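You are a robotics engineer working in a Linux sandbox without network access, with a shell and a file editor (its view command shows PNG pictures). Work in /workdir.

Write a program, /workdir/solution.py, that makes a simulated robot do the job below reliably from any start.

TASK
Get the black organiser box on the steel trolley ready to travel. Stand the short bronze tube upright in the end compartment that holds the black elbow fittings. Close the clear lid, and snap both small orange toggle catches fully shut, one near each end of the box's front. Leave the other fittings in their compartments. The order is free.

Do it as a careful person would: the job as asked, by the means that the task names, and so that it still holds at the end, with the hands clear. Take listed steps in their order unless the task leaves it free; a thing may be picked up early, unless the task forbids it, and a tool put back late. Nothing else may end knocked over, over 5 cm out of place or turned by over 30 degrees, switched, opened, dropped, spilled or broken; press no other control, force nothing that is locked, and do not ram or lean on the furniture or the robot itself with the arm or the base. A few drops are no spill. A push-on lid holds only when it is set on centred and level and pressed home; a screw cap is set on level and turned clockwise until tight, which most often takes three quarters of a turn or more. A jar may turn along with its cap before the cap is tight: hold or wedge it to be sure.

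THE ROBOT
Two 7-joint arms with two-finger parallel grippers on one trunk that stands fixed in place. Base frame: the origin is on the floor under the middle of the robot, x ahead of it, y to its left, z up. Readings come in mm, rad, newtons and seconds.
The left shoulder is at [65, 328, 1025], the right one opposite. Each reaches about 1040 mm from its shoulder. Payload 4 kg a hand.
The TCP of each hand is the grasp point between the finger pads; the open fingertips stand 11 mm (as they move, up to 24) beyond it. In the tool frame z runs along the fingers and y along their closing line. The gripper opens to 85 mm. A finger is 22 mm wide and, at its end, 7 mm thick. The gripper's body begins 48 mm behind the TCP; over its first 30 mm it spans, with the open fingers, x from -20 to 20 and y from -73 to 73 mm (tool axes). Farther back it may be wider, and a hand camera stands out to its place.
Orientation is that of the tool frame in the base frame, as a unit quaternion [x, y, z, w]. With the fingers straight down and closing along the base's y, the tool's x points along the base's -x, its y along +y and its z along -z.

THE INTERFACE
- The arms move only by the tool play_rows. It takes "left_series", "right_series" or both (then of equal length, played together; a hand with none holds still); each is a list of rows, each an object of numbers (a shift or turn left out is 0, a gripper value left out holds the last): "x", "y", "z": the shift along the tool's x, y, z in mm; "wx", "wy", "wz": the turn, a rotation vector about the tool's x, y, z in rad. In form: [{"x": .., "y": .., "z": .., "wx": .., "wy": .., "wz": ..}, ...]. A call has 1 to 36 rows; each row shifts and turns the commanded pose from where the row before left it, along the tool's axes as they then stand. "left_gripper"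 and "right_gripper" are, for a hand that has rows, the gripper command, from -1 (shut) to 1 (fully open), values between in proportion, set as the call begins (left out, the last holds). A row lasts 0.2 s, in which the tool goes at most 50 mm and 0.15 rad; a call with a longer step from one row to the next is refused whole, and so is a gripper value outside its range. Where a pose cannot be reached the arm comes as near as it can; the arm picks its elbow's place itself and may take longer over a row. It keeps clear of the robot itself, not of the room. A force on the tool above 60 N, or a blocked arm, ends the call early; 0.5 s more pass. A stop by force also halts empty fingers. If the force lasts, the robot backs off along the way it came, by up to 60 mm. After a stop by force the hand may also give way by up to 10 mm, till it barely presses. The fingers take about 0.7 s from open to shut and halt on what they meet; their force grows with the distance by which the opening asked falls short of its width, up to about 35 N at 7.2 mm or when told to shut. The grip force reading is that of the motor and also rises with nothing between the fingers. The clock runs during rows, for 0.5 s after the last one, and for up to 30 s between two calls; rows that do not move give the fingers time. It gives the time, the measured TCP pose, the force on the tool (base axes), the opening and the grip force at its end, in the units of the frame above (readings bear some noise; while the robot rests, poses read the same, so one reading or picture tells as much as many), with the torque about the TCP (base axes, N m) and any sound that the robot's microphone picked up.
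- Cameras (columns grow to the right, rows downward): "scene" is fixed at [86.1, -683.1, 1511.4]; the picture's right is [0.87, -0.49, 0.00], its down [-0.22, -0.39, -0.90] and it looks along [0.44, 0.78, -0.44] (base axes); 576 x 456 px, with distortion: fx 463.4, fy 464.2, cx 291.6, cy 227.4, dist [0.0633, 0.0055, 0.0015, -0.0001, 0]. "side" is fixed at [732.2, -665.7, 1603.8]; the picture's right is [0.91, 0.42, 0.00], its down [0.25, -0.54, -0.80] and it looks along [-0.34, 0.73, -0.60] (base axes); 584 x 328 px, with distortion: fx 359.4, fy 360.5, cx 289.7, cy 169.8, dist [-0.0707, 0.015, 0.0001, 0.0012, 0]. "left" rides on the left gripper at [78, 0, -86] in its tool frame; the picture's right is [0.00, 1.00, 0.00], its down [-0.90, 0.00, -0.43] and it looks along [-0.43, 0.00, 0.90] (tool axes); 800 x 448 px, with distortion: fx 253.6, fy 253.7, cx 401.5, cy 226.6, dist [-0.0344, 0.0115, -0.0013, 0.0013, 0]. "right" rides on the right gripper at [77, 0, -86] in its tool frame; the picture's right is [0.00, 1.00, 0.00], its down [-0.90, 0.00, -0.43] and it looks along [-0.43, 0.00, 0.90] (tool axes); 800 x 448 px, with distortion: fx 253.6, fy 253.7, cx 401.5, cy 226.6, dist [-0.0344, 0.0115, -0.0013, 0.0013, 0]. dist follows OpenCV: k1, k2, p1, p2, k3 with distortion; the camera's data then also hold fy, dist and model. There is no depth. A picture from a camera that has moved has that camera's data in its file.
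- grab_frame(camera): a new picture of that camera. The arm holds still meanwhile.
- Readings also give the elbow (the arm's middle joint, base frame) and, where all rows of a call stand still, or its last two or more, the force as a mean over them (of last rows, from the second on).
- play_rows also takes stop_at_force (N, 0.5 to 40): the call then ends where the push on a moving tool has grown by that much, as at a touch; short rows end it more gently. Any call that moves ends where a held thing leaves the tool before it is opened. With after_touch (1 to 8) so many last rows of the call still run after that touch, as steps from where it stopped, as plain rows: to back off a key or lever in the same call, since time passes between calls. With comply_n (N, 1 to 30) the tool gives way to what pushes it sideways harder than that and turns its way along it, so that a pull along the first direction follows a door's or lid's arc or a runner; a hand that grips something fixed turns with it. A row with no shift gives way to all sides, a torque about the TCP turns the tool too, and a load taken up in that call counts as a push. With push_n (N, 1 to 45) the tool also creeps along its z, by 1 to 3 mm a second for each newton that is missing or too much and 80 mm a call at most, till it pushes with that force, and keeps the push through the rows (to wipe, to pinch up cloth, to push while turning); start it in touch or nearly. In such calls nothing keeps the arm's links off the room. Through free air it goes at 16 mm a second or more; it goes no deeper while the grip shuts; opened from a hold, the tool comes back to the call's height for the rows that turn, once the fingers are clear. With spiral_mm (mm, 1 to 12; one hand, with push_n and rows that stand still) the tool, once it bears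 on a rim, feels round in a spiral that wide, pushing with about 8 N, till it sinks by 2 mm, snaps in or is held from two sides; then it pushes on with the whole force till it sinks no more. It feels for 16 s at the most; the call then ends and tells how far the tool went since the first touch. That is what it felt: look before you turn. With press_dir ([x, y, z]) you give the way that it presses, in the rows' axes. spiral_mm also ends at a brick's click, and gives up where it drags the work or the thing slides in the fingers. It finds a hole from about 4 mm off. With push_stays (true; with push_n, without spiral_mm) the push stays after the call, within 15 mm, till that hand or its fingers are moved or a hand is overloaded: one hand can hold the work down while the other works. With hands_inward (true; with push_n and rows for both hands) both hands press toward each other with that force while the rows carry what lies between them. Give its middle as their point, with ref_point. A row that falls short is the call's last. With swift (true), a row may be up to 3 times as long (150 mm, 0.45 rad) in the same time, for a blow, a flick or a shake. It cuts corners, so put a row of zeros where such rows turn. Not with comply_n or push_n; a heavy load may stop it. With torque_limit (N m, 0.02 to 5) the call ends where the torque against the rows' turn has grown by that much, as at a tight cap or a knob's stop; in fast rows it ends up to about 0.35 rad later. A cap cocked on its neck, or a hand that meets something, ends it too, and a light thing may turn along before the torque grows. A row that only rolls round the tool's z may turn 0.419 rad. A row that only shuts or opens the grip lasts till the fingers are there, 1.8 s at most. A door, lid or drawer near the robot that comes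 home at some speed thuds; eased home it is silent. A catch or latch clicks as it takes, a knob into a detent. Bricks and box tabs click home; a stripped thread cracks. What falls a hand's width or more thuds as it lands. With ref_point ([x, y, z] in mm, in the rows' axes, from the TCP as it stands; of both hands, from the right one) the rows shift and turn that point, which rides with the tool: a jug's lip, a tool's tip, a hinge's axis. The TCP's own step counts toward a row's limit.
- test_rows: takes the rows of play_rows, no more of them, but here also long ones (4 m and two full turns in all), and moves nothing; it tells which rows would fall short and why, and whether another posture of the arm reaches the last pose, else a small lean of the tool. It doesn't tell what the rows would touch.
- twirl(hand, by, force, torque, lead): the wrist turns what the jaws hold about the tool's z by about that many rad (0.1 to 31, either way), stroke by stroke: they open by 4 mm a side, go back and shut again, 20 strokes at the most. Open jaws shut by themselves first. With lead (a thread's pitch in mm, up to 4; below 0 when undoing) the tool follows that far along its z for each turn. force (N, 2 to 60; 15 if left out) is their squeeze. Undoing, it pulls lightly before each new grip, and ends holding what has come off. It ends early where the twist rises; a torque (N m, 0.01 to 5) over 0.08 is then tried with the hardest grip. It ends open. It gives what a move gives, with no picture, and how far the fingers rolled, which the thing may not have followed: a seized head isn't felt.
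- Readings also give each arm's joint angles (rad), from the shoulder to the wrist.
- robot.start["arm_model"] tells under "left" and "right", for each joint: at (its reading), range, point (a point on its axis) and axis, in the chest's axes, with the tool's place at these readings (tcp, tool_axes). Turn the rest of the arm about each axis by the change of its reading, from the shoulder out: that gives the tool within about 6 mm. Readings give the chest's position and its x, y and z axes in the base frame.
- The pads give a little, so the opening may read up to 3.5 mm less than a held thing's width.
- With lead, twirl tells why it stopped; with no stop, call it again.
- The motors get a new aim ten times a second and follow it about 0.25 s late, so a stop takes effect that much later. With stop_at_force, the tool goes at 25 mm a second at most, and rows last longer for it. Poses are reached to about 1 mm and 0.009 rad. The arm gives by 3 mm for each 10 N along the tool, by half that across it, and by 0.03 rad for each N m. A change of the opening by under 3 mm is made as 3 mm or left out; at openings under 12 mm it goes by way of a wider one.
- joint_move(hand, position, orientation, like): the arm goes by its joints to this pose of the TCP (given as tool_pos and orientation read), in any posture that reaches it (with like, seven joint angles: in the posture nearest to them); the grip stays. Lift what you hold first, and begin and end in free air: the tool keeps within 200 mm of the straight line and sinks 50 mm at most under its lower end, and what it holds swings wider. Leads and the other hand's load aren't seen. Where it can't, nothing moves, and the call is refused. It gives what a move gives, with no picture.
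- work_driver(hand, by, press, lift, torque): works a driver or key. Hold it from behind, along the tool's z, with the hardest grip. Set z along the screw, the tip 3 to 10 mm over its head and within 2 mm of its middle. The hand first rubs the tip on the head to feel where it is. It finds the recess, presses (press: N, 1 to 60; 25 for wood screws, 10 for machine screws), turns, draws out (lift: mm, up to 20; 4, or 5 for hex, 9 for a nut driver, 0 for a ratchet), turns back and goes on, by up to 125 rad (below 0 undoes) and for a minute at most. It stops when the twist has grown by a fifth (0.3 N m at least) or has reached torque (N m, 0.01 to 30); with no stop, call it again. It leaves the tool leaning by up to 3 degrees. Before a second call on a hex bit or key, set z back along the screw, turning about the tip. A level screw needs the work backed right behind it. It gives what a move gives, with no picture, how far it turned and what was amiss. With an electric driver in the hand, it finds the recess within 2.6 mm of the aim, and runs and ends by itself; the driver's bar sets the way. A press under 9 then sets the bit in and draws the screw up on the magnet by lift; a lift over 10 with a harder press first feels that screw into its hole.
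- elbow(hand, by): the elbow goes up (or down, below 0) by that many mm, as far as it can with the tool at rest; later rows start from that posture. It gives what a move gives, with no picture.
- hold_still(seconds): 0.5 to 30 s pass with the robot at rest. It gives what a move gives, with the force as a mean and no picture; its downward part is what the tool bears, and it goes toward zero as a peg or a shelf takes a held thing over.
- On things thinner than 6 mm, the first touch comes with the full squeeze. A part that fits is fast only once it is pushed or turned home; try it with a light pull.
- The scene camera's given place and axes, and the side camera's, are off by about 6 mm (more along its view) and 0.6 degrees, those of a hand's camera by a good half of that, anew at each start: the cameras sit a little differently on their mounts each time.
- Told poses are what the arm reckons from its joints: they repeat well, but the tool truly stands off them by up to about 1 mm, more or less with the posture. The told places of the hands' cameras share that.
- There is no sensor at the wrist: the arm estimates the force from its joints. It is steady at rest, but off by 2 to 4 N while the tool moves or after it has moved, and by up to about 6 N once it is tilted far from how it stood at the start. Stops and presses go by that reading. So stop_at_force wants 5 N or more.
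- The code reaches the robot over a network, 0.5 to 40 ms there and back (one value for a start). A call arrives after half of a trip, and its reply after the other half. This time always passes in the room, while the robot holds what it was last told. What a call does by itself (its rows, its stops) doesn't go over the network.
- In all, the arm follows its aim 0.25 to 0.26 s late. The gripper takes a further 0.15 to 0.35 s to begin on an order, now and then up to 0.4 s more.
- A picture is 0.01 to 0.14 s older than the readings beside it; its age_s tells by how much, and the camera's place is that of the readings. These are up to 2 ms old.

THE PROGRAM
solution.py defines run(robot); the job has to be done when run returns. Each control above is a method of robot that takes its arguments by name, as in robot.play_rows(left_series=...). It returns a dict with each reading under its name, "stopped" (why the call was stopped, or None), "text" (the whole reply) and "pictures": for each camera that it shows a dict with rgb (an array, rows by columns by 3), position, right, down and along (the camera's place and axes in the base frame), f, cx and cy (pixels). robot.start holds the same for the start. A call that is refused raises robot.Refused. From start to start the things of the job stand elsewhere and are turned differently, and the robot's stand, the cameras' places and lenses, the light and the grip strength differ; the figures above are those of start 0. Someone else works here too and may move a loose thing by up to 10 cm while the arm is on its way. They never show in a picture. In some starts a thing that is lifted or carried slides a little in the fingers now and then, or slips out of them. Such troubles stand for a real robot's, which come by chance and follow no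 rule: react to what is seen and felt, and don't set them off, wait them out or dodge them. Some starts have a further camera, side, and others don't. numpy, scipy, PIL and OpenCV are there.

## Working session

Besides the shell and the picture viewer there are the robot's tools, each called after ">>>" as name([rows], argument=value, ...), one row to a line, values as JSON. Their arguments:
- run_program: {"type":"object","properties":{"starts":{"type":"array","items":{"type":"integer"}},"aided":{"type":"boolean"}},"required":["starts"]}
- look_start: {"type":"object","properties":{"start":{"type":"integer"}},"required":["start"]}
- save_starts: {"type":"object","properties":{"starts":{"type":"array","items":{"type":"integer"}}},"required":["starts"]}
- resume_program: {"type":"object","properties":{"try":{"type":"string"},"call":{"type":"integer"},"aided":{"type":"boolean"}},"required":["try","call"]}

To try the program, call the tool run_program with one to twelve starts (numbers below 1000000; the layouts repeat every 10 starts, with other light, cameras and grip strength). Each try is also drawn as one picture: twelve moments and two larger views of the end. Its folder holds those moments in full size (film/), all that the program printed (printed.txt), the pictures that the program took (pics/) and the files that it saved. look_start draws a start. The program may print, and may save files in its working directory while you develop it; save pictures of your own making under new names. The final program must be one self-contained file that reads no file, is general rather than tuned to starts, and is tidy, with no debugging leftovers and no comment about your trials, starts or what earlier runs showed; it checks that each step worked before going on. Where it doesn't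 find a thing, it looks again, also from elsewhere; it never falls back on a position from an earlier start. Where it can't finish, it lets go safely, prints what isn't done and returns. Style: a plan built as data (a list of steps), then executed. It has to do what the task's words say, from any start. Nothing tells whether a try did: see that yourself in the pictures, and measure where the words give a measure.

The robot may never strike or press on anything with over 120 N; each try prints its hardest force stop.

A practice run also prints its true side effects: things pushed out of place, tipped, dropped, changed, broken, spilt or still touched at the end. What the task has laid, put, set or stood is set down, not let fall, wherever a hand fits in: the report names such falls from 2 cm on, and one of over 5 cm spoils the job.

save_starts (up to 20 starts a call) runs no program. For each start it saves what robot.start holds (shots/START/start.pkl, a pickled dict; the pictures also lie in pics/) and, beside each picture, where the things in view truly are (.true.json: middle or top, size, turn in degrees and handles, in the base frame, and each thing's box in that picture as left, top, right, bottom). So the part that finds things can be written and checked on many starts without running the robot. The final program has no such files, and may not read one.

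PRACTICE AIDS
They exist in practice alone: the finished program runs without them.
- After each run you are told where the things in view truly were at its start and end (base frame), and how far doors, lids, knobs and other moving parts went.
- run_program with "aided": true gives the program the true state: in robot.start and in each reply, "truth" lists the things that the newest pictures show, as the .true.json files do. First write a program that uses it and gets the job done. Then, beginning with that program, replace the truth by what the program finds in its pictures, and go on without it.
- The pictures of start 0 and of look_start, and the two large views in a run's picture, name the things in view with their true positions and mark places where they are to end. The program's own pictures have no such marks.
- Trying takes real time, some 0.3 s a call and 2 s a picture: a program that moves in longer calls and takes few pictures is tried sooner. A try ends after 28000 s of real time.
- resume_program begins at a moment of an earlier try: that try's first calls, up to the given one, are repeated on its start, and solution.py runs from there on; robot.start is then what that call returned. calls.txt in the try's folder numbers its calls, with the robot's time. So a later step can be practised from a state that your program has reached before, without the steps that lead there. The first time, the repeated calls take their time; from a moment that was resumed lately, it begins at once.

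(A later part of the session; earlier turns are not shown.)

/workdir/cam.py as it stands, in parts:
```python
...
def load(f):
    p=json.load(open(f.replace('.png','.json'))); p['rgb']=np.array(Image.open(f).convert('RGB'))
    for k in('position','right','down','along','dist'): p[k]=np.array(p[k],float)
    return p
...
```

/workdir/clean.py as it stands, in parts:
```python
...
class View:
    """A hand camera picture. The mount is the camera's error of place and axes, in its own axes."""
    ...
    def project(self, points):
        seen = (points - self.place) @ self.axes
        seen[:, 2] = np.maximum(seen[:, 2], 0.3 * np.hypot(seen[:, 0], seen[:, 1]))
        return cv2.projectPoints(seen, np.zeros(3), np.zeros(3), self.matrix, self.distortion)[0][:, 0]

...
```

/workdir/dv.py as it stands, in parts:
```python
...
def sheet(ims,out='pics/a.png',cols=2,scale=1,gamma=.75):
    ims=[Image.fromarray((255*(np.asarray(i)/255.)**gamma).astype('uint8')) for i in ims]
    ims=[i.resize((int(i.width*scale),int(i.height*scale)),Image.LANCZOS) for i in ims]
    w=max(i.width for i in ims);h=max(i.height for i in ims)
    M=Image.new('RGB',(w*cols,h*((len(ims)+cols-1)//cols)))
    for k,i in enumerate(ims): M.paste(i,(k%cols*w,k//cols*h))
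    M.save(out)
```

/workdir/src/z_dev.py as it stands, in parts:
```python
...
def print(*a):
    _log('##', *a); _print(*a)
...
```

```bash
cd /workdir; cat src/e_job.py src/f_plan.py src/z_dev.py build.sh lg.sh
```

```text
# --------------------------------------------------------------------------------------------- job

# Viewpoints of the right hand as (place, yaw, tilt): in the base frame for a search ...
OVERVIEWS = ((390, -70, 1210), 0, 35), ((400, 130, 1210), 20, 35), ((390, -260, 1210), -10, 35)
# ... and in the box frame once the box has been seen.
SURVEY = ((-125, -80, 190), 45, 25), ((-125, 80, 190), -40, 25), ((-190, 0, 130), 0, 50)
FRONT = (-200, 0, 190), 0, 35
OVER_CATCHES = (-175, 0, 120), 0, 25
OVER_LID = (-125, 0, 300), 0, 42
SEARCH = ((-150, 170, 200), 20, 35), ((-150, 0, 170), 0, 30), ((-150, -170, 200), -10, 35)

SHOULDER = np.array([65., -328., 1025.])
WIDE, AROUND_TUBE, OFF_TUBE, AROUND_LID = 85, 44, 34, 34  # openings of the fingers
HOLDING = 16, 31  # range of the opening with the tube between the pads
CARRY_HEIGHT = 75  # of the fingertips over the trolley; the tube's foot then clears the walls and catches
SHUT_ANGLE = 4  # a catch that has not snapped springs back farther than this


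class Job:
    """What is known of the scene, and the actions and checks that the plan is made of."""

    def __init__(self, robot):
        self.arms = Arms(robot)
        self.mount = np.zeros(6)
        self.box = self.lid = self.side = self.contents = None

    # Looking

    def look(self, *way):
        if way:
            self.arms.move(RIGHT, way)
        return View(self.arms.picture(), self.mount)

    def viewpoint(self, box, place, yaw, tilt):
        return box.at(*place), aim(box.yaw + yaw, tilt)

    def locate_box(self):
        """Find the box, its catches and its lid afresh. The first time, also calibrate the camera."""
        first = self.box is None
        searches = [(np.array(place, float), aim(yaw, tilt)) for place, yaw, tilt in OVERVIEWS]
        for pose in searches if first else [self.viewpoint(self.box, *FRONT)] + searches:
            views = [self.look(pose)]
            rough = guess_box(views[0], None if first else self.box.origin[2])
            if rough is None:
                continue
            views += [self.look(self.viewpoint(rough, *point)) for point in (SURVEY if first else [OVER_CATCHES])]
            covered = lid_covers(views[0], rough)
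            box, mount, support = fit_box(views, rough, self.mount, calibrate=first, body=not covered)
            if support > 0.5:
                self.box, self.mount = box, mount
                if covered or not self.lid:
                    self.lid = 0 if covered else lid_angle(views, box)
                return
        raise Trouble('the box was not found')

    def look_into(self, side):
        return self.look(self.viewpoint(self.box, (-135, side * 105, 160), 0, 27))

    def obstacles(self, *more):
        return cKDTree(np.vstack([self.box.solid_points(self.lid), *more]))

    # Getting about

    def route(self, goal, opening):
        """A way for the right hand to the goal: straight if that is clear, else round the front of the lid."""
        start, obstacles = self.arms.told[RIGHT], self.obstacles()
        if min(clearance(obstacles, pose, opening) for pose in poses_along(start, [goal], 15)) > 15:
            return [goal]
        height = max(self.box.local(pose[0])[2] for pose in (start, goal))
        lane = [(self.box.at(min(self.box.local(place)[0], -80), self.box.local(place)[1], height), axes)
                for place, axes in (start, goal)]
        return lane + [goal]

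    def withdraw(self, side):
        """From free air near the box, go up and back toward the robot, and take up the ready posture."""
        place, axes = self.arms.told[side]
        if self.box and np.linalg.norm(place - READY[side][0]) > 20:
            x, y, z = self.box.local(place)
            back = [(self.box.at(min(x, -80), y, z), axes)] if side == RIGHT and self.lid else []
            self.arms.move(side, back + [(self.box.at(min(x, -190), y, max(z, 170)), axes), READY[side]])
        self.arms.make_ready(side)

    def get_ready(self):
        for side in HANDS:
            self.withdraw(side)
        self.arms.move(LEFT, [ASIDE])
        if not self.holds_tube():
            self.arms.grip(RIGHT, WIDE)

    # The compartment

    def find_compartment(self):
        self.get_ready()
        self.locate_box()
        for point in (FRONT, *SEARCH):
            self.side = self.side or elbow_side(self.look(self.viewpoint(self.box, *point)), self.box)
            if self.side:
                return

    def knows_compartment(self):
        return self.side is not None

    def free_spot(self, tilt):
        """The place in the elbows' compartment with the most room for the tube and the hand."""
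        obstacles, axes = self.obstacles(self.box.world(self.contents)), aim(self.box.yaw, tilt)

        def room(foot):
            for_tube = obstacles.query(foot + np.outer((5, 15), UP))[0].min() - FLANGE_RADIUS
            for_hand = min(clearance(obstacles, self.grasp(foot + rise * UP, axes), OFF_TUBE) for rise in (0, 30))
            return min(for_tube, 2 * for_hand)

        spots = [self.box.at(x, self.side * y, FLOOR) for x in range(-81, 82, 3) for y in range(80, 141, 3)]
        best = max(spots, key=room)
        if room(best) < 2:
            raise Trouble('there is no room for the tube among the elbows')
        return self.box.local(best)

    # The tube

    def holds_tube(self):
        return HOLDING[0] < self.arms.reading(RIGHT, 'opening') < HOLDING[1]

    def grasp(self, foot, axes):
        """The tool pose with the pads on the barrel of a tube that stands on this foot."""
        return tips_at(foot + 3 * heading(bearing(axes[:, 2])) + 12.5 * UP, axes, 2 * BARREL_RADIUS)

    def find_tube(self):
        for point in SEARCH:
            tube = see_tube(self.look(self.viewpoint(self.box, *point)), self.box)
            if tube:
                return tube
        raise Trouble('the tube was not found')

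    def approaches(self, tube):
        """Tool axes for working at the tube, the most comfortable first."""
        comfortable = (bearing(tube.middle - SHOULDER) + self.box.yaw) / 2
        options = itertools.product(self.box.yaw + np.arange(-90, 91, 15), (40, 50, 30))
        ranked = sorted(options, key=lambda option: abs(option[0] - comfortable) + 2.5 * abs(option[1] - 42))
        return [(aim(yaw, tilt), tilt) for yaw, tilt in ranked]

    def inspect_tube(self, tube):
        """Look at the tube and what is around it from close by."""
        obstacles = self.obstacles()
        for axes, _ in self.approaches(tube):
            pose = tips_at(tube.middle - 75 * heading(bearing(axes[:, 2])) + 105 * UP, axes, WIDE)
            if clearance(obstacles, pose, WIDE) > 15 and self.arms.reaches(RIGHT, way := self.route(pose, WIDE)):
                view = self.look(*way)
                tube = see_tube(view, self.box)
                if tube is None:
                    raise Trouble('the tube is no longer where it was seen')
                return tube, clutter(view, self.box.origin[2] + np.array([8, 19, 30]))
        raise Trouble('the tube is out of reach')

    def choose_grasp(self, foot, around):
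        """The most comfortable tool axes in reach that leave the fingers room at the tube."""
        obstacles = self.obstacles(around)
        options = self.approaches(Tube(foot, UP))
        gaps = [min(clearance(obstacles, self.grasp(foot + rise * UP, axes), AROUND_TUBE) for rise in (0, 30, 60))
                for axes, _ in options]
        for least in (8, 4, 0, -4):
            for (axes, tilt), gap in zip(options, gaps):
                way = [self.grasp(foot + rise * UP, axes) for rise in (65, 0)]
                if least <= gap and self.arms.reaches(RIGHT, self.route(way[0], AROUND_TUBE) + way[1:]):
                    return axes, tilt
        raise Trouble('the fingers have no room at the tube')

    def pick_tube(self, foot, axes):
        """Close in on the tube, looking again at each stop, take it and lift it."""
        self.arms.grip(RIGHT, AROUND_TUBE)
        self.arms.move(RIGHT, self.route(self.grasp(foot + 65 * UP, axes), AROUND_TUBE))
        try:
            for rise, leeway in ((30, 10), (0, 4)):
                if self.arms.move(RIGHT, [self.grasp(foot + rise * UP, axes)], step=4, touch=12):
                    raise Trouble('the fingers met something on their way to the tube')
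                tube = see_tube(self.look(), self.box)
                if tube is None or np.linalg.norm((tube.middle - foot)[:2]) > leeway:
                    raise Trouble('the tube has been moved')
                foot = np.r_[tube.middle[:2], foot[2]]
                self.arms.move(RIGHT, [self.grasp(foot + rise * UP, axes)])
            self.arms.grip(RIGHT, 0)
        finally:
            self.arms.move(RIGHT, [self.grasp(np.r_[foot[:2], self.box.origin[2] + 63], axes)], step=15)
        if not self.holds_tube():
            raise Trouble('the fingers missed the tube')

    def set_down(self, foot, axes):
        """Lower the held tube onto its foot by touch, let go and rise clear of it."""
        back = -25 * heading(bearing(axes[:, 2]))
        above = self.grasp(np.r_[foot[:2], self.box.origin[2] + 63] + back, axes)
        self.arms.move(RIGHT, self.route(above, OFF_TUBE))
        try:
            self.arms.move(RIGHT, [self.grasp(foot + 30 * UP, axes)], step=10)
            self.arms.move(RIGHT, [self.grasp(foot + 10 * UP, axes)], step=4, touch=12)
            self.arms.move(RIGHT, [self.grasp(foot - 2 * UP, axes)], step=1.5, touch=8)
            if self.arms.pose(RIGHT)[0][2] > self.grasp(foot, axes)[0][2] + 9:
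                raise Trouble('the tube met something above its place')
            self.arms.grip(RIGHT, OFF_TUBE)
        finally:
            self.arms.move(RIGHT, [self.grasp(foot + 30 * UP, axes), above], step=10)

    def carry_to_box(self, spot, tilt):
        """Bring the tube before its compartment and make sure that the box still stands where it stood."""
        before = tips_at(self.box.at(-70, spot[1], CARRY_HEIGHT + 10), aim(self.box.yaw, tilt))
        box, _, support = fit_box([self.look(*self.route(before, OFF_TUBE))], self.box, self.mount)
        if support < 0.6 or np.linalg.norm(box.origin - self.box.origin) > 5:
            self.locate_box()

    def stand_tube(self):
        if not self.holds_tube():
            self.arms.grip(RIGHT, WIDE)
            self.locate_box()
            levels = self.box.origin[2] + np.array([10, 20])
            self.contents = self.box.local(clutter(self.look_into(self.side), levels))
            tube, around = self.inspect_tube(self.find_tube())
            foot = tube.middle - TUBE_HEIGHT / 2 * UP
            axes, self.tilt = self.choose_grasp(foot, around)
            self.spot = self.free_spot(self.tilt)
            self.pick_tube(foot, axes)
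        self.carry_to_box(self.spot, self.tilt)
        self.set_down(self.box.world(self.spot), aim(self.box.yaw, self.tilt))

    def tube_stands(self):
        self.arms.grip(RIGHT, WIDE)
        tube = see_tube(self.look_into(self.side), self.box)
        return bool(tube) and self.box.contains(tube.middle) and self.side * self.box.local(tube.middle)[1] > DIVIDER_Y

    # The lid

    def astride_lid(self, angle):
        """The tool pose with a finger on either face of the lid's front edge."""
        tilt = np.interp(angle, (5, 75), (55, 28))
        edge = self.box.on_lid(angle, (-204, 0, 6.5 - 0.13 * (90 - angle - tilt)))
        return tips_at(edge, aim(self.box.yaw, tilt, roll=-90), AROUND_LID)

    def close_lid(self):
        """Lead the lid down between the fingers, and draw the lower one out when it is all but shut."""
        self.withdraw(RIGHT)
        self.arms.grip(RIGHT, WIDE)
        self.locate_box()
        if self.lid == 0:
            return
        self.lid = lid_angle([self.look(self.viewpoint(self.box, *OVER_LID))], self.box)
        box, top = self.box, self.astride_lid(self.lid)
        over = shifted(top, -50 * top[1][:, 2])
        self.arms.move(RIGHT, [(box.at(-150, 0, box.local(over[0])[2]), aim(box.yaw, 35, roll=-45)), over])
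        try:
            if self.arms.move(RIGHT, [top], step=5, touch=12):
                raise Trouble('the fingers met the edge of the lid')
            self.arms.grip(RIGHT, AROUND_LID)
            self.arms.move(RIGHT, [self.astride_lid(a) for a in np.linspace(self.lid, 6, 32)[1:]], loaded=True)
            low = self.astride_lid(6)
            self.arms.move(RIGHT, [shifted(low, box.axes @ d) for d in ((-9, 0, -4), (-22, 0, -10))], step=1.5)
        finally:
            place, axes = self.arms.told[RIGHT]
            self.arms.move(RIGHT, [(place - 45 * axes[:, 2], axes)])

    def lid_is_shut(self):
        """Look, then press the lid's front home and feel how high it lies."""
        self.withdraw(RIGHT)
        self.arms.grip(RIGHT, WIDE)
        self.locate_box()
        if self.lid != 0:
            return False
        above, near, home = (tips_at(self.box.at(-80, -27, LID_TOP + z), aim(self.box.yaw, 20)) for z in (70, 14, -4))
        self.arms.grip(RIGHT, 0)
        self.arms.move(RIGHT, [above])
        touched = self.arms.move(RIGHT, [near], step=5, touch=12) or self.arms.move(RIGHT, [home], step=1.5, touch=10)
        height = self.box.local(self.arms.tips(RIGHT))[2] - LID_TOP
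        self.arms.move(RIGHT, [above])
        return height < 8

    # The catches

    def snap_catch(self, side):
        """Brace the box from behind with this side's hand, and push the catch home with the other."""
        box, holder, pusher = self.box, side, -side
        holding, pushing = aim(box.yaw, 20), aim(box.yaw + side * 90, 35)

        def behind(press, rise=0):
            return tips_at(box.at(130 - press, side * CATCH_Y, 44 + rise), holding)

        def before(angle, press, rise=0):
            x, _, z = box.local(box.on_catch(side, angle, (-12, 0, 33)))
            return tips_at(box.at(x - 7.5 + press, side * 130, z - 11 + rise), pushing)

        ajar = max(box.catch[side], 10)
        hold_way = [(box.at(-100, side * 200, 170), holding), behind(-5, 50)]
        push_way = [(box.at(-190, pusher * 160, 150), aim(box.yaw + side * 30, 25)), (box.at(-190, 0, 150), pushing),
                    before(ajar, -18, 50)]
        for hand in HANDS:
            self.withdraw(hand)
            self.arms.grip(hand, 0)
        self.arms.move(holder, hold_way)
        self.arms.move(pusher, push_way)
        try:
            if (self.arms.move(holder, [behind(-5)], step=5, touch=12)
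                    or self.arms.move(pusher, [before(ajar, -18)], step=5, touch=12)):
                raise Trouble('a hand met something on its way to the box')
            self.arms.move(holder, [behind(3)], step=2, loaded=True)
            self.arms.move(pusher, [before(a, 0) for a in np.linspace(ajar, 10, 6)], step=3, loaded=True)
            for press in range(0, 34, 3):
                self.arms.move_both({pusher: before(0, press), holder: behind(3 + press)}, 3)
                if self.arms.heard('click') or np.linalg.norm(self.arms.reading(pusher, 'force')) > 48:
                    break
            self.arms.move_both({pusher: before(0, -4), holder: behind(-1)}, 6)
        finally:
            self.arms.move_both({pusher: before(ajar, -18), holder: behind(-12)}, 5)
            self.arms.move(pusher, [*push_way[::-1], READY[pusher]])
            self.arms.move(holder, [behind(-12, 60), hold_way[0], READY[holder]])

    def catch_is_shut(self, side):
        self.arms.grip(RIGHT, WIDE)
        self.locate_box()
        return self.lid == 0 and self.box.catch[side] < SHUT_ANGLE


# -------------------------------------------------------------------------------------------- plan

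Step = namedtuple('Step', 'name action check arguments tries')

PLAN = [
    Step('find the compartment with the elbows', Job.find_compartment, Job.knows_compartment, (), 3),
    Step('stand the tube in it', Job.stand_tube, Job.tube_stands, (), 8),
    Step('close the lid', Job.close_lid, Job.lid_is_shut, (), 3),
    Step('snap the right catch', Job.snap_catch, Job.catch_is_shut, (RIGHT,), 3),
    Step('snap the left catch', Job.snap_catch, Job.catch_is_shut, (LEFT,), 3),
]


def carry_out(job, step):
    for attempt in range(step.tries):
        try:
            if attempt:
                job.get_ready()
            step.action(job, *step.arguments)
            if step.check(job, *step.arguments):
                return True
            raise Trouble('the check failed')
        except (Trouble, job.arms.robot.Refused) as trouble:
            print(f'{step.name}: {trouble}')
    return False


def run(robot):
    job = Job(robot)
    steps = list(PLAN)
    while steps and carry_out(job, steps[0]):
        print(f'{steps.pop(0).name}: done')
    job.get_ready()
    if steps:
        print('Not done: ' + '; '.join(step.name for step in steps))


# ---- development harness
import pickle as _pk, traceback as _tb
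_logf = open('log.txt', 'a')
def _log(*a):
    _logf.write(' '.join(str(x) for x in a) + '\n'); _logf.flush()
_print = print
def print(*a):
    _log('##', *a); _print(*a)
np.set_printoptions(precision=1, suppress=True, linewidth=250)
class _Proxy:
    def __init__(s, r): s._r = r; s.start = r.start; s.Refused = r.Refused; s.n = 0; s.last = r.start; s.truth = None
    def __getattr__(s, name):
        f = getattr(s._r, name)
        def call(**k):
            import inspect
            who = '<'.join(fr.function for fr in inspect.stack(0)[1:7] if fr.function not in ('play', 'move', '<listcomp>', 'carry_out', '_run', 'run', 'picture', 'look'))
            r = f(**k); s.n += 1
            if name == 'grab_frame':
                s.truth = r.get('truth')
                _pk.dump((dict(r['pictures'][k['camera']]), r.get('truth'), who, s.last['right_opening']), open(f'p{s.n:03d}.pkl', 'wb'))
                t = ' '.join(f"{x['name'].split()[0 if 'catch' in x['name'] else -1]}={x['now'] if 'now' in x else (x['centre'], x['yaw'], x['tilt'])}" for x in r.get('truth') or [] if 'organiser' in x['name'] and 'compart' not in x['name'] or 'bush' in x['name'])
                _log(s.n, 'PIC', who, t)
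            elif name == 'test_rows':
                _log(s.n, 'TEST', who, r['text'][:400].split('truth')[0])
            else:
                s.last = r
                hs = [h for h in ('right', 'left') if h + '_series' in k or k.get('hand') == h]
                extra = [l for l in r['text'].split('\n') if not l.startswith(('left_', 'right_', 'chest', 'time_s', 'truth')) and 'joints allow' not in l]
                _log(s.n, f"t={r['time_s']}", who, *[f"{h[0]} {r[h+'_tool_pos']} F={r[h+'_force']} o={r[h+'_opening']} j={np.round(r[h+'_joint angles'],1).tolist()}" for h in hs], extra or '')
            return r
        return call
def _wrap(owner, name, fmt):
    f = getattr(owner, name) if isinstance(owner, type) else owner[name]
    def g(*a, **k):
        r = f(*a, **k); _log('   >', name, fmt(r, *a)); return r
    if isinstance(owner, type): setattr(owner, name, g)
    else: owner[name] = g
_wrap(globals(), 'fit_box', lambda r, *a: f'{r[0].state} {r[1]} {r[2]:.2f}')
_wrap(globals(), 'guess_box', lambda r, *a: r and r.state)
_wrap(globals(), 'lid_angle', lambda r, *a: r)
_wrap(globals(), 'see_tube', lambda r, *a: r)
_wrap(Job, 'free_spot', lambda r, *a: r)
_wrap(Job, 'choose_grasp', lambda r, *a: (round(bearing(r[0][:, 2])), r[1]))
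_run = run
def run(robot):
    try:
        _run(_Proxy(robot))
    except Exception:
        _log(_tb.format_exc()); raise
#!/bin/bash
cd /workdir
cat src/[a-f]_*.py > clean.py
if [ "$1" = clean ]; then cp clean.py solution.py; else cat clean.py src/z_dev.py $1 > solution.py; fi
python3 -c "import ast;ast.parse(open('solution.py').read())"; wc -l clean.py
#!/bin/bash
# lg.sh run from to
awk -v a=$2 -v b=$3 '/^[0-9]+ /{n=$1} n>=a&&n<=b' runs/$1/log.txt | sed 's/, axis=array(\[0., 0., 1.\]))//; s/; the commanded pose.*//; s/ lid=75.0//; s/ near=45.[01] far=45.[01]//; s/<stand_tube//; s/\.0\b//g' | cut -c1-${4:-210}
```

```bash
cd /workdir; cat dv.py; ./lg.sh 009_start1 25 75 230
```

```text
import pickle,sys,numpy as np
from PIL import Image,ImageDraw
def get(run,name): return pickle.load(open(f'runs/{run}/{name}_right.pkl','rb'))
def sheet(ims,out='pics/a.png',cols=2,scale=1,gamma=.75):
    ims=[Image.fromarray((255*(np.asarray(i)/255.)**gamma).astype('uint8')) for i in ims]
    ims=[i.resize((int(i.width*scale),int(i.height*scale)),Image.LANCZOS) for i in ims]
    w=max(i.width for i in ims);h=max(i.height for i in ims)
    M=Image.new('RGB',(w*cols,h*((len(ims)+cols-1)//cols)))
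    for k,i in enumerate(ims): M.paste(i,(k%cols*w,k//cols*h))
    M.save(out)
25 t=42.3 inspect_tube r [466.1, 191.4, 1041.3] F=[0.4, 0.2, 0] o=85.3 j=[0.9, 0.5, -0.3, 1.4, 0.9, 0.8, -1.2] 
26 PIC inspect_tube bush=([541, 224, 931], 135, 0) box=([566, 10, 942], -6, 0)
   > see_tube Tube(middle=array([541.4, 225. , 928.3])
27 TEST reaches<choose_grasp<g every row is in reach
   > choose_grasp (-21, 40)
   > free_spot [ 48. -98.   4.]
28 t=45.3 grip<pick_tube r [466, 191.5, 1041.4] F=[0.4, 0.3, -0.1] o=44.3 j=[0.9, 0.5, -0.3, 1.4, 0.9, 0.8, -1.2] 
29 t=47.9 pick_tube r [529.4, 230.4, 1013.8] F=[1.2, -0.3, 1.6] o=44.3 j=[1.1, 1.1, -0.1, 0.3, 0.8, 1.7, -1.4] 
30 t=50.6 pick_tube r [529.5, 229.4, 978.8] F=[-0.4, -0.9, -0.2] o=44.3 j=[1.1, 1.1, -0.1, 0.4, 0.8, 1.6, -1.5] 
31 PIC pick_tube bush=([541, 224, 931], 135, 0) box=([566, 10, 942], -6, 0)
   > see_tube Tube(middle=array([541.6, 224.6, 928.3])
32 t=51.8 pick_tube r [529.5, 229.4, 978.7] F=[-0.4, -0.8, -0.3] o=44.3 j=[1.1, 1.1, -0.1, 0.4, 0.8, 1.6, -1.5] 
33 t=54.4 pick_tube r [530, 228.9, 948.5] F=[0.7, -0.1, -0.1] o=44.3 j=[1.1, 1.1, -0.1, 0.5, 0.8, 1.5, -1.6] 
34 PIC pick_tube bush=([541, 224, 931], 135, 0) box=([566, 10, 942], -6, 0)
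   > see_tube Tube(middle=array([541.4, 224.2, 928.3])
35 t=55.6 pick_tube r [529.9, 228.9, 948.6] F=[0.7, 0, -0.1] o=44.3 j=[1.1, 1.1, -0.1, 0.5, 0.8, 1.5, -1.6] 
36 t=56.9 grip<pick_tube r [528.9, 229.1, 950.9] F=[-0.4, -2.4, 3.2] o=22.7 j=[1.1, 1.1, -0.1, 0.5, 0.8, 1.5, -1.6] 
37 t=58.8 pick_tube r [529.3, 228.9, 1011.4] F=[-0.4, -0.2, -0.2] o=22.3 j=[1.1, 1.2, -0.1, 0.3, 0.8, 1.7, -1.4] 
38 t=60.9 carry_to_box r [499.2, 54.1, 1016.2] F=[1, -0.1, -0.1] o=0 j=[0.9, 0.5, -0.2, 1.5, 0.9, 1.1, -1.7] ['stopped in row 7 (right hand): the held thing left the tool
## stand the tube in it: stopped in row 7 (right hand): the held thing left the tool
39 t=65.8 withdraw<get_ready r [380.9, -335, 1129.8] F=[0.7, 0.9, 0.5] o=0 j=[0.7, -0.3, 0.5, 1.9, 0.2, 1.2, -0.2] 
40 t=68.4 make_ready<withdraw<get_ready r [379.9, -335.4, 1130.3] F=[0.2, 0.2, 0.3] o=0 j=[-0.1, -0.2, -0, 1.8, -0, 1.2, 0] 
41 t=70.7 withdraw<get_ready l [379.7, 335, 1130.1] F=[1.2, 1.2, 1.5] o=85.3 j=[-0, -0.2, 0, 1.9, -0, 1.2, 0] 
42 t=71.5 make_ready<withdraw<get_ready l [379.7, 335.2, 1130.2] F=[1.3, 1.3, 1.5] o=85.3 j=[-0, -0.2, 0, 1.9, -0, 1.2, 0] 
43 t=73.7 get_ready l [300, 479.7, 1129.8] F=[1.6, -0.5, 0.7] o=85.3 j=[-0.2, -0.1, 0.3, 1.7, 0, 1.6, 0.2] 
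44 t=75.4 grip<get_ready r [379.8, -335.5, 1130.3] F=[0.3, 1.4, 1.8] o=85 j=[-0.1, -0.2, -0, 1.8, -0, 1.2, 0] 
45 t=76.1 grip r [379.8, -335.5, 1130.3] F=[0.4, 1.5, 1.6] o=85 j=[-0.1, -0.2, -0, 1.8, -0, 1.2, 0] 
46 t=79.7 locate_box r [375.1, 32.4, 1107.2] F=[1.7, 1.3, -2.3] o=85 j=[0.6, 0.4, -0.9, 1.5, 0.9, 1.4, -1.7] 
47 PIC locate_box bush=([517, 154, 935], -155, 100) box=([566, 10, 942], -6, 0)
   > guess_box [572.2   9.7 917.3  -6.3  45.   45. ]
48 t=81.3 locate_box r [398.3, 29, 1037.2] F=[-1.4, 0.5, -0.1] o=85 j=[0.4, 0.5, -0.9, 1.6, 0.8, 1.3, -1.7] 
49 PIC locate_box bush=([517, 154, 935], -155, 100) box=([566, 10, 942], -6, 0)
   > fit_box [573.    9.3 917.3  -6.4  42.9  42.8] [-1.5 -0.8  8.4 -0.2 -0.  -0.2] 0.76
50 t=83.4 look_into r [427.3, -79.9, 1077.2] F=[0.5, -0.9, -0.5] o=85 j=[0, 0.2, -1, 1.7, 0.7, 1.2, -1.4] 
51 PIC look_into bush=([517, 154, 935], -155, 100) box=([566, 10, 942], -6, 0)
52 t=86.4 find_tube r [444, 194.8, 1118.2] F=[-1.3, -0.4, -2] o=85 j=[0.7, 0.7, -0.9, 1.1, 1.1, 1.4, -1.3] 
53 PIC find_tube bush=([517, 154, 935], -155, 100) box=([566, 10, 942], -6, 0)
   > see_tube Tube(middle=array([520.3, 150.4, 932.3])
54 TEST reaches<inspect_tube every row is in reach
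55 t=88.2 inspect_tube r [445.4, 116.8, 1045.5] F=[-0.8, 0.5, -0.6] o=85 j=[0.4, 0.5, -1, 1.7, 1.2, 1, -1.5] 
56 PIC inspect_tube bush=([517, 154, 935], -155, 100) box=([566, 10, 942], -6, 0)
   > see_tube Tube(middle=array([520.5, 154.5, 932.3])
57 TEST reaches<choose_grasp<g every row is in reach
   > choose_grasp (69, 30)
   > free_spot [ 39. -95.   4.]
58 t=91.5 grip<pick_tube r [445.4, 117, 1045.5] F=[-0.6, 0.6, -0.6] o=44.6 j=[0.4, 0.5, -1, 1.7, 1.2, 1, -1.4] 
59 t=93.8 pick_tube r [517.7, 146.7, 1020.1] F=[0.7, 3.4, 1.6] o=44.6 j=[0.1, 0.9, -1.3, 1.3, 1, 1, -0.2] 
60 t=96.5 pick_tube r [516.9, 146.1, 985.2] F=[1.1, -0.8, -0.5] o=44.6 j=[0.1, 1, -1.3, 1.4, 1, 1, -0.2] 
61 PIC pick_tube bush=([517, 154, 935], -155, 100) box=([566, 10, 942], -6, 0)
   > see_tube Tube(middle=array([516.1, 152. , 932.3])
62 t=97.7 pick_tube r [512.5, 143, 985.1] F=[3, 0.9, -1.2] o=44.6 j=[0.1, 0.9, -1.3, 1.4, 1, 1, -0.2] 
63 t=99.2 pick_tube r [512.9, 143.4, 981.5] F=[0.4, 1.2, -0.1] o=44.6 j=[0.1, 0.9, -1.3, 1.4, 1, 0.9, -0.2] ["stopped in row 4 (right hand): the force on the tool changed by as much as was asked
64 t=100.7 pick_tube r [512.4, 143.9, 1013.8] F=[1.8, 0.3, -1.3] o=44.6 j=[0.1, 0.9, -1.3, 1.3, 0.9, 1, -0.2] 
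## stand the tube in it: the fingers met something on their way to the tube
65 t=106.2 withdraw<get_ready r [382.2, -335.6, 1129.6] F=[1, 0.3, -1.3] o=44.6 j=[-1.5, 0.6, -2.3, 1.8, 0.7, 1.5, -0.8] 
66 t=112.8 make_ready<withdraw<get_ready r [380, -334.5, 1129.8] F=[0.2, 1.2, -0.8] o=44.6 j=[-0.1, -0.2, -0, 1.9, -0, 1.2, 0] 
67 t=115.2 withdraw<get_ready l [381.2, 334.9, 1129.9] F=[0.3, 1.5, 1.4] o=85.3 j=[-0, -0.2, 0, 1.8, 0, 1.2, 0] 
68 t=116 make_ready<withdraw<get_ready l [380, 335.2, 1130.1] F=[1.8, 2.1, 1.9] o=85.3 j=[-0.1, -0.2, -0, 1.9, -0, 1.2, 0] 
69 t=118.1 get_ready l [300.6, 480.2, 1130.4] F=[2.2, -0.9, 1.6] o=85.3 j=[-0.2, -0.1, 0.3, 1.7, 0, 1.6, 0.2] 
70 t=119.5 grip<get_ready r [379.9, -334.5, 1129.7] F=[-0.2, 1.1, 0.5] o=85 j=[-0.1, -0.2, -0, 1.9, -0, 1.2, 0] 
71 t=120.2 grip r [379.9, -334.5, 1129.7] F=[-0.2, 1.1, 0.5] o=85 j=[-0.1, -0.2, -0, 1.9, -0, 1.2, 0] 
72 t=123.7 locate_box r [374.6, 31.5, 1109.6] F=[-1, 0.4, -0.5] o=85 j=[0.6, 0.4, -0.9, 1.5, 0.9, 1.4, -1.7] 
73 PIC locate_box bush=([517, 154, 935], -155, 100) box=([566, 10, 942], -6, 0)
   > guess_box [572.    8.6 917.3  -6.3  45.   45. ]
74 t=125.3 locate_box r [397.9, 27.5, 1036.7] F=[-0.6, 0, -1.9] o=85 j=[0.4, 0.5, -0.9, 1.6, 0.8, 1.3, -1.7] 
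75 PIC locate_box bush=([517, 154, 935], -155, 100) box=([566, 10, 942], -6, 0)
   > fit_box [573.1   9.2 917.3  -6.4  42.6  42.8] [-1.5 -0.8  8.4 -0.2 -0.  -0.2] 0.75
```

```bash
cd /workdir; ./lg.sh 009_start3 28 85 230; cat kin.py
```

```text
28 t=47.9 grip<pick_tube r [496.6, 163.2, 1042.4] F=[-2.6, -2.2, 0.7] o=43.9 j=[0.9, 0.5, -0.1, 1.5, 0.6, 0.6, -0.9] 
29 t=49.4 pick_tube r [558.6, 198.7, 1013.1] F=[-1.3, -0.6, -1] o=43.9 j=[0.8, 0.6, -0.1, 1.3, 0.6, 0.6, -0.8] 
30 t=52.1 pick_tube r [557.5, 198.9, 978.7] F=[-0.9, -1.5, 1] o=43.9 j=[0.9, 0.7, -0.1, 1.4, 0.6, 0.5, -0.8] 
31 PIC pick_tube bush=([568, 205, 931], -116, 0) box=([577, -70, 942], 0, 0)
   > see_tube Tube(middle=array([569.1, 204.8, 928.7])
32 t=53.3 pick_tube r [558.5, 198.1, 978.9] F=[-1, -1.5, 0.1] o=43.9 j=[0.9, 0.7, -0.1, 1.4, 0.6, 0.5, -0.8] 
33 t=55.9 pick_tube r [558.1, 199.2, 949.2] F=[-1.6, -1.6, 0.7] o=43.9 j=[0.9, 0.7, -0, 1.4, 0.6, 0.4, -0.9] 
34 PIC pick_tube bush=([568, 205, 931], -116, 0) box=([577, -70, 942], 0, 0)
   > see_tube Tube(middle=array([569. , 204.8, 928.7])
35 t=57.1 pick_tube r [557.8, 198.1, 949.2] F=[-2.5, 0.2, 1.7] o=43.9 j=[0.9, 0.7, -0, 1.4, 0.6, 0.4, -0.9] 
36 t=58.2 grip<pick_tube r [557.8, 198.1, 949.1] F=[-2.3, -0.1, 2.1] o=26.5 j=[0.9, 0.7, -0, 1.4, 0.6, 0.4, -0.9] 
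37 t=60.1 pick_tube r [558.4, 198.6, 1011.6] F=[-1.4, -1.6, -2.6] o=26.5 j=[0.9, 0.6, -0.1, 1.3, 0.6, 0.6, -0.8] 
38 t=62.8 carry_to_box r [511.7, -97.6, 1018.4] F=[-1.3, -0.8, 0.2] o=0 j=[0.9, 0.2, 0.2, 2, 0.8, 0.4, -1.2] ['stopped in row 11 (right hand): the held thing left the tool
## stand the tube in it: stopped in row 11 (right hand): the held thing left the tool
39 t=66.7 withdraw<get_ready r [379.3, -335.3, 1130.5] F=[-2.1, -0.6, 0.7] o=0 j=[1, -0.4, 0.7, 1.9, 0.4, 1.3, -0.4] 
40 t=70.1 make_ready<withdraw<get_ready r [379.5, -335, 1130] F=[-2.3, -1.5, 1.1] o=0 j=[-0, -0.2, -0, 1.9, -0, 1.2, 0] 
41 t=72.5 withdraw<get_ready l [379.8, 334, 1130] F=[0.2, -0.9, 1.7] o=85.1 j=[-0, -0.2, 0, 1.9, -0, 1.2, 0] 
42 t=73.3 make_ready<withdraw<get_ready l [379.8, 335.4, 1130.1] F=[0.4, -1.2, 1.8] o=85.1 j=[-0, -0.2, 0, 1.8, -0, 1.2, 0] 
43 t=75.4 get_ready l [300.7, 479.4, 1130.3] F=[-0.3, -1.3, -0.9] o=85.1 j=[-0.2, -0.1, 0.3, 1.7, 0, 1.6, 0.2] 
44 t=77.2 grip<get_ready r [379.7, -335.1, 1130.2] F=[-2, -1.7, 2.4] o=85.1 j=[-0, -0.2, -0, 1.8, -0, 1.2, 0] 
45 t=77.9 grip r [379.7, -335.1, 1130.2] F=[-2.1, -1.7, 2.4] o=85.1 j=[-0, -0.2, -0, 1.8, -0, 1.2, 0] 
46 t=80.7 locate_box r [384.5, -70.5, 1109.5] F=[-1.9, -1.8, 0.4] o=85.1 j=[0.1, 0, -1, 1.8, 0.6, 1.1, -1.3] 
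47 PIC locate_box bush=([562, -50, 935], 28, 180) box=([577, -70, 942], 0, 0)
   > guess_box [583.7 -68.4 917.7   0.4  45.   45. ]
48 t=82.3 locate_box r [408.8, -69.6, 1036.4] F=[-1.2, -1.7, 1.2] o=85.1 j=[0.1, 0.2, -1, 1.8, 0.7, 1, -1.3] 
49 PIC locate_box bush=([562, -50, 935], 28, 180) box=([577, -70, 942], 0, 0)
   > fit_box [584.3 -69.8 917.7   0.3  43.6  43.2] [-1.7  1.7 -0.4 -0.1 -0.1 -0.1] 0.76
50 t=84.5 look_into r [450.1, -175.4, 1079.2] F=[-2, -1.4, 0.4] o=85.1 j=[-0.4, 0, -0.9, 1.9, 0.3, 0.9, -0.7] 
51 PIC look_into bush=([562, -50, 935], 28, 180) box=([577, -70, 942], 0, 0)
52 t=87.5 find_tube r [433.1, 99.3, 1117.2] F=[-3, -0.5, -1.3] o=85.1 j=[0.4, 0.4, -1, 1.5, 0.9, 1.2, -1.2] 
53 PIC find_tube bush=([562, -50, 935], 28, 180) box=([577, -70, 942], 0, 0)
   > see_tube Tube(middle=array([569.8, -57.1, 932.7])
54 TEST reaches<inspect_tube every row is in reach
55 t=90 inspect_tube r [490.7, -78.7, 1046.1] F=[-1.8, -0.1, -0.4] o=85.1 j=[-0.1, 0.2, -0.9, 2, 0.9, 0.6, -1.1] 
56 PIC inspect_tube bush=([562, -50, 935], 28, 180) box=([577, -70, 942], 0, 0)
   > see_tube Tube(middle=array([568.3, -48.2, 932.7])
57 TEST reaches<choose_grasp<g every row is in reach
   > choose_grasp (75, 40)
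   > free_spot [ 45. -98.   4.]
58 t=93.1 grip<pick_tube r [490.7, -78.5, 1046.2] F=[-1.9, -0.3, -0.6] o=44.5 j=[-0.1, 0.2, -0.9, 2, 0.9, 0.6, -1.1] 
59 t=95.8 pick_tube r [565.4, -60.1, 1017.9] F=[-0.1, -1.4, 1.1] o=44.5 j=[-0.5, 1, -1.6, 1.6, 0.8, 0.9, 0.4] 
60 t=98.5 pick_tube r [565.5, -60.8, 983] F=[0.9, -2.1, 2.4] o=44.5 j=[-0.5, 1.1, -1.5, 1.6, 0.8, 0.8, 0.3] 
61 PIC pick_tube bush=([562, -50, 935], 28, 180) box=([577, -70, 942], 0, 0)
   > see_tube Tube(middle=array([563.3, -48.4, 932.7])
62 t=99.7 pick_tube r [559.4, -60.3, 982.5] F=[-0.7, -0.5, 0] o=44.5 j=[-0.6, 1.1, -1.5, 1.7, 0.8, 0.8, 0.3] 
63 t=102.3 pick_tube r [560.1, -60.2, 953] F=[0.7, 0.4, 1.1] o=44.5 j=[-0.5, 1.1, -1.5, 1.7, 0.9, 0.7, 0.3] 
64 PIC pick_tube bush=([562, -50, 935], 28, 180) box=([577, -70, 942], 0, 0)
   > see_tube Tube(middle=array([564.1, -48. , 932.7])
65 t=103.4 pick_tube r [561.5, -61, 952.9] F=[-0.1, -0.8, 0] o=44.5 j=[-0.5, 1.1, -1.5, 1.7, 0.9, 0.8, 0.3] 
66 t=104.8 grip<pick_tube r [561.4, -60.9, 953.2] F=[-0.1, -0.7, 0.8] o=25.9 j=[-0.5, 1.1, -1.5, 1.7, 0.9, 0.8, 0.3] 
67 t=106.5 pick_tube r [560.2, -59.5, 1011.5] F=[0.2, 0.5, -1.4] o=25.9 j=[-0.6, 1, -1.6, 1.6, 0.8, 0.9, 0.3] 
68 t=109.6 carry_to_box r [499.6, -168.7, 1022] F=[-1.5, -0.3, 0.1] o=25.9 j=[-0.1, 0.1, -0.8, 2.1, 1, 0.6, -1.4] 
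69 PIC carry_to_box bush=([510, -169, 1004], -61, 180) box=([577, -70, 942], 0, 0)
   > fit_box [584.9 -70.2 917.7   0.3  43.6  43.2] [-1.7  1.7 -0.4 -0.1 -0.1 -0.1] 0.98
70 t=111.5 set_down r [593.2, -167.9, 1011.3] F=[-1, -0.7, -0.4] o=25.9 j=[-0.1, 0.4, -0.7, 1.9, 1.1, 0.6, -1.3] 
71 t=113.3 set_down r [616, -167.2, 982.7] F=[-2.8, -2, -0.3] o=25.9 j=[-0, 0.4, -0.6, 1.9, 1.2, 0.6, -1.4] 
72 t=115.2 set_down r [617.2, -167.4, 962.7] F=[-2.1, -0.1, 0.7] o=25.9 j=[-0, 0.5, -0.6, 1.9, 1.4, 0.6, -1.6] 
73 t=117.7 set_down r [617.5, -168, 954.6] F=[-4, -2.2, 5.9] o=25.9 j=[-0, 0.5, -0.6, 1.9, 1.4, 0.5, -1.6] 
74 t=119.6 grip<set_down r [617.2, -167.9, 954.6] F=[-3.1, -0.4, 0.8] o=33.7 j=[-0, 0.5, -0.6, 1.9, 1.4, 0.5, -1.6] 
75 t=121.9 set_down r [591.7, -167.5, 1008.6] F=[-2.2, -0.3, -0.4] o=33.7 j=[-0.1, 0.4, -0.7, 1.9, 1.1, 0.6, -1.4] 
76 t=123.6 grip<tube_stands r [591.7, -167.5, 1008.4] F=[-2.1, -0.2, -0.5] o=84.8 j=[-0.1, 0.4, -0.7, 1.9, 1.1, 0.6, -1.4] 
77 t=125.7 look_into<tube_stands r [450.2, -175.5, 1078.1] F=[-2.9, -1.4, -0.4] o=84.8 j=[-0.4, 0, -0.9, 1.9, 0.3, 0.9, -0.7] 
78 PIC look_into<tube_stands bush=([626, -168, 935], -60, 180) box=([577, -70, 942], 0, 0)
   > see_tube Tube(middle=array([ 634.9, -167.3,  932.7])
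## stand the tube in it: done
79 t=128.5 withdraw<close_lid r [379.7, -335.7, 1129.7] F=[-1, -0.7, 0.1] o=84.8 j=[-0.4, -0.2, -0.3, 1.8, -0.1, 1.2, 0.2] 
80 t=130.2 make_ready<withdraw<close_lid r [379.7, -335.3, 1129.8] F=[-2, -1.1, 0.7] o=84.8 j=[-0.1, -0.2, -0, 1.9, -0, 1.2, 0.1] 
81 t=130.9 grip<close_lid r [379.7, -335.4, 1130] F=[-2.3, -0.9, 0.8] o=84.8 j=[-0.1, -0.2, -0, 1.9, -0, 1.2, 0.1] 
82 t=133.7 locate_box<close_lid r [384.9, -70.1, 1106.6] F=[-3.6, -1.6, 0.8] o=84.8 j=[0, 0, -1, 1.8, 0.6, 1.1, -1.3] 
83 PIC locate_box<close_lid bush=([626, -168, 935], -60, 180) box=([577, -70, 942], 0, 0)
   > guess_box [583.4 -68.3 917.7   0.3  45.   45. ]
84 t=135.3 locate_box<close_lid r [408, -69.9, 1037.5] F=[-1.5, -1.1, 1.2] o=84.8 j=[0, 0.2, -1, 1.8, 0.7, 1, -1.3] 
85 PIC locate_box<close_lid bush=([626, -168, 935], -60, 180) box=([577, -70, 942], 0, 0)
   > fit_box [584.4 -69.8 917.7   0.3  43.6  43.4] [-1.7  1.7 -0.4 -0.1 -0.1 -0.1] 0.75
import numpy as np,pickle
from scipy.spatial.transform import Rotation as Rot
class Arm:
    def __init__(s,m):
        s.q0=np.array(m['at']); s.lim=np.array(m['range']); s.pt=np.array(m['point'])+[0,0,1025]; s.ax=np.array(m['axis']); s.ax/=np.linalg.norm(s.ax,axis=1)[:,None]
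        s.tcp=np.array(m['tcp'])+[0,0,1025]; s.T=np.array(m['tool_axes']).T
    def fk(s,q):
        R=np.eye(3);t=np.zeros(3);P=[];A=[]
        Rs=Rot.from_rotvec(s.ax*(q-s.q0)[:,None]).as_matrix()
        for i in range(7):
            P.append(R@s.pt[i]+t);A.append(R@s.ax[i])
            t=t+R@(s.pt[i]-Rs[i]@s.pt[i]);R=R@Rs[i]
        return R@s.tcp+t,R@s.T,np.array(P),np.array(A)
    def ik(s,p,M,q,margin=0.1):
        q=np.array(q,float)
        for i in range(80):
            x,R,P,A=s.fk(q)
            e=np.r_[(p-x)/300,Rot.from_matrix(M@R.T).as_rotvec()]
            if np.abs(e).max()<1e-3: return q
            J=np.vstack([np.cross(A,x-P).T/300,A.T])
            d=J.T@np.linalg.solve(J@J.T+1e-3*np.eye(6),e)
            q=np.clip(q+d*min(1,0.3/np.abs(d).max()),s.lim[:,0]+margin,s.lim[:,1]-margin)
        return None
```

```bash
cd /workdir; cat > v1.py <<'E'
import pickle,sys,numpy as np
from dv import sheet
import cv2
exec(open('clean.py').read())
ims=[]
def crop(run,n,s=60,k=4):
    pic,truth,who,op=pickle.load(open(f'runs/{run}/p{n:03d}.pkl','rb'))
    v=View(pic,np.zeros(6))
    b=[x for x in truth if 'bush' in x['name']][0]
    p=v.project(np.array([b['centre']],float))[0].astype(int)
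    im=cv2.copyMakeBorder(pic['rgb'],s,s,s,s,0)[p[1]:p[1]+2*s,p[0]:p[0]+2*s]
    return cv2.resize(im,None,fx=k,fy=k,interpolation=cv2.INTER_CUBIC)
for run,ns in (('009_start1',(26,31,53,56,61)),('009_start3',(26,31,53,56,61)),('009_start3',(34,64,69,78,49))):
    for n in ns: ims.append(crop(run,n,40,4))
sheet(ims,cols=5)
E
python3 v1.py
```

```text
(no output)
```

View /workdir/pics/a.png

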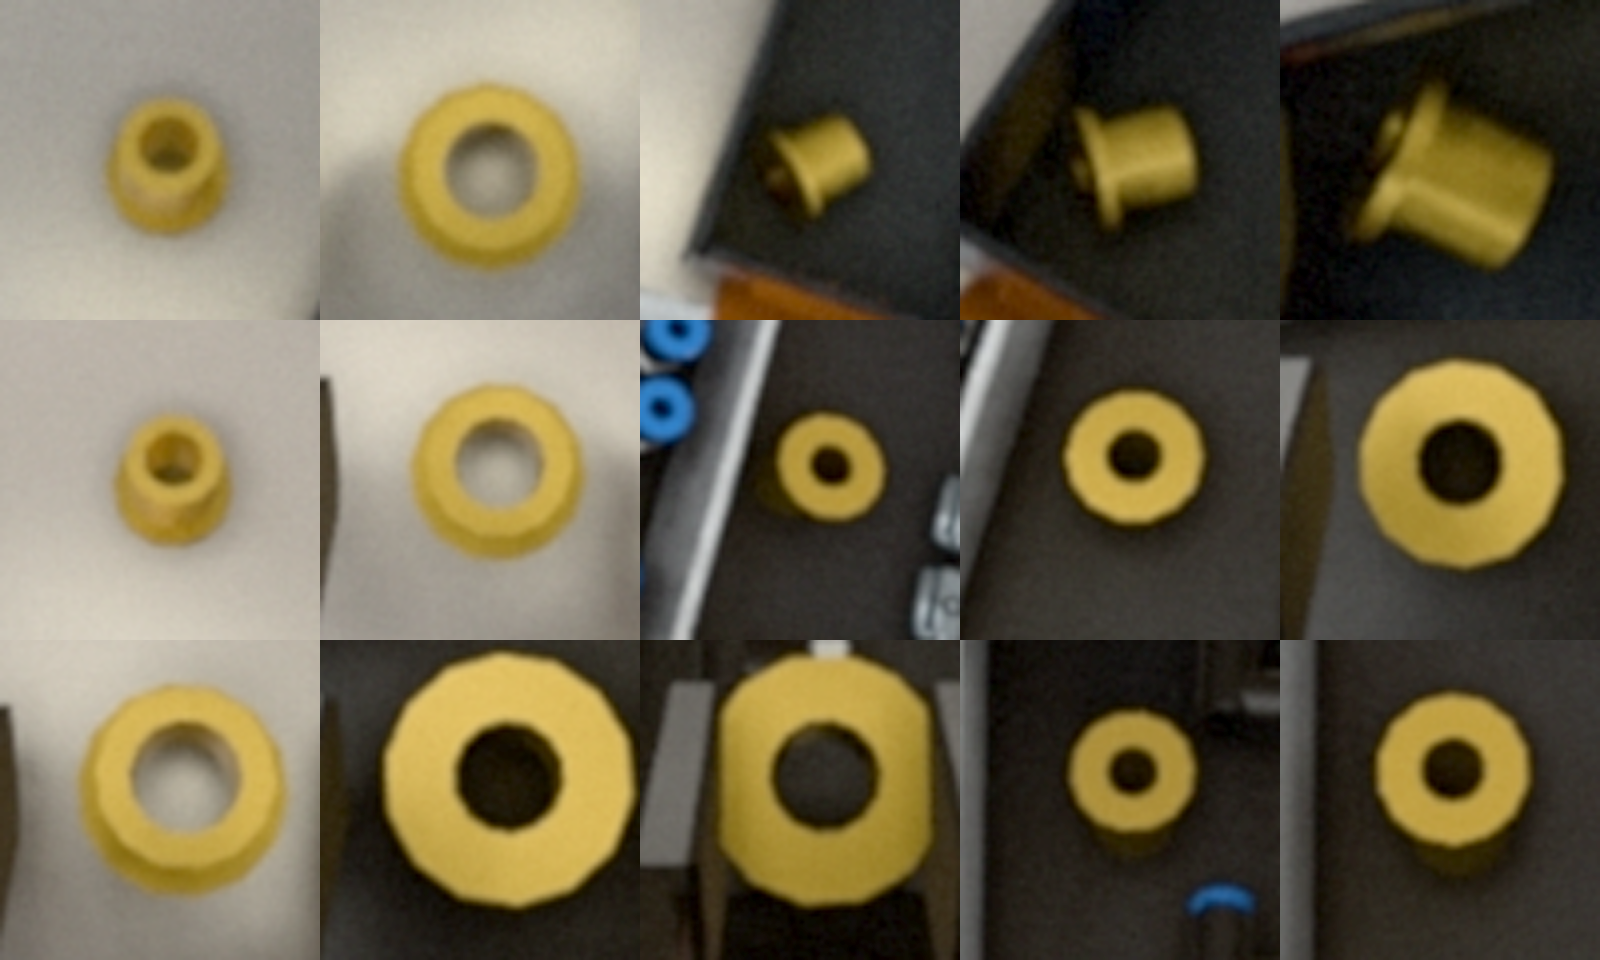

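```bash
cd /workdir; cat > v2.py <<'E'
import pickle,sys,numpy as np
from dv import sheet
ims=[]
for a in sys.argv[1:]:
    run,n=a.split(':')
    ims.append(pickle.load(open(f'runs/{run}/p{int(n):03d}.pkl','rb'))[0]['rgb'][:300])
sheet(ims,cols=2)
E
python3 v2.py 009_start1:49 009_start1:53 009_start3:49 009_start3:78 009_start3:53 009_start3:69; python3 - <<'E'
import pickle
pic,truth,who,op=pickle.load(open('/workdir/runs/009_start3/p049.pkl','rb'))
for t in truth: print(t)
E
```

```text
{'name': 'bronze bush', 'centre': [562.0, -50.0, 935.0], 'size': [30.0, 26.0, 22.0], 'yaw': 28.0, 'tilt': 180, 'foot_top_z': [924.0, 946.0]}
{'name': 'organiser box front compartment', 'top': [584.0, -180.0, 924.0], 'size': [200.0, 96.0], 'yaw': 0.0}
{'name': 'organiser box lid', 'centre': [673.0, -70.0, 1076.0], 'handles': [[645.0, -70.0, 1185.0]], 'moves': 'turns', 'axis': [0.0, 1.0, 0.0], 'pivot': [696.0, -70.0, 966.0], 'now': 75.0, 'shut_open': [0.0, 100.0]}
{'name': 'near organiser catch', 'centre': [457.0, -195.0, 957.0], 'handles': [[448.0, -195.0, 963.0]], 'moves': 'turns', 'axis': [0.0, -1.0, 0.0], 'pivot': [478.0, -195.0, 950.0], 'now': 45.0, 'shut_open': [0.0, 70.0]}
{'name': 'far organiser catch', 'centre': [457.0, 55.0, 957.0], 'handles': [[448.0, 55.0, 963.0]], 'moves': 'turns', 'axis': [0.0, -1.0, 0.0], 'pivot': [478.0, 55.0, 950.0], 'now': 45.0, 'shut_open': [0.0, 70.0]}
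{'name': 'slot nut', 'centre': [509.0, -104.0, 928.0], 'size': [22.0, 14.0, 8.0], 'yaw': -5.0, 'tilt': 0, 'foot_top_z': [924.0, 932.0]}
{'name': 'six millimetre push-in fitting', 'centre': [507.0, 6.0, 938.0], 'size': [18.0, 15.0, 29.0], 'yaw': 2.0, 'tilt': 0, 'foot_top_z': [924.0, 953.0]}
{'name': 'six millimetre elbow fitting', 'centre': [506.0, -160.0, 932.0], 'size': [31.0, 32.0, 16.0], 'yaw': 0.0, 'tilt': 0, 'foot_top_z': [924.0, 940.0]}
{'name': 'slot nut', 'centre': [539.0, -103.0, 928.0], 'size': [22.0, 14.0, 8.0], 'yaw': 4.0, 'tilt': 0, 'foot_top_z': [924.0, 932.0]}
{'name': 'six millimetre elbow fitting', 'centre': [505.0, -199.0, 932.0], 'size': [31.0, 32.0, 16.0], 'yaw': -4.0, 'tilt': 0, 'foot_top_z': [924.0, 940.0]}
{'name': 'six millimetre push-in fitting', 'centre': [559.0, 4.0, 938.0], 'size': [18.0, 15.0, 29.0], 'yaw': 1.0, 'tilt': 0, 'foot_top_z': [924.0, 953.0]}
{'name': 'six millimetre elbow fitting', 'centre': [546.0, -159.0, 932.0], 'size': [31.0, 32.0, 16.0], 'yaw': 1.0, 'tilt': 0, 'foot_top_z': [924.0, 940.0]}
{'name': 'organiser box', 'centre': [577.0, -70.0, 942.0], 'size': [234.0, 330.0, 45.0], 'yaw': 0.0, 'tilt': 0, 'foot_top_z': [920.0, 965.0]}
{'name': 'slot nut', 'centre': [569.0, -103.0, 928.0], 'size': [22.0, 14.0, 8.0], 'yaw': 0.0, 'tilt': 0, 'foot_top_z': [924.0, 932.0]}
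{'name': 'six millimetre push-in fitting', 'centre': [584.0, 6.0, 938.0], 'size': [18.0, 15.0, 29.0], 'yaw': -2.0, 'tilt': 0, 'foot_top_z': [924.0, 953.0]}
{'name': 'six millimetre push-in fitting', 'centre': [610.0, 4.0, 938.0], 'size': [18.0, 15.0, 29.0], 'yaw': -1.0, 'tilt': 0, 'foot_top_z': [924.0, 953.0]}
```

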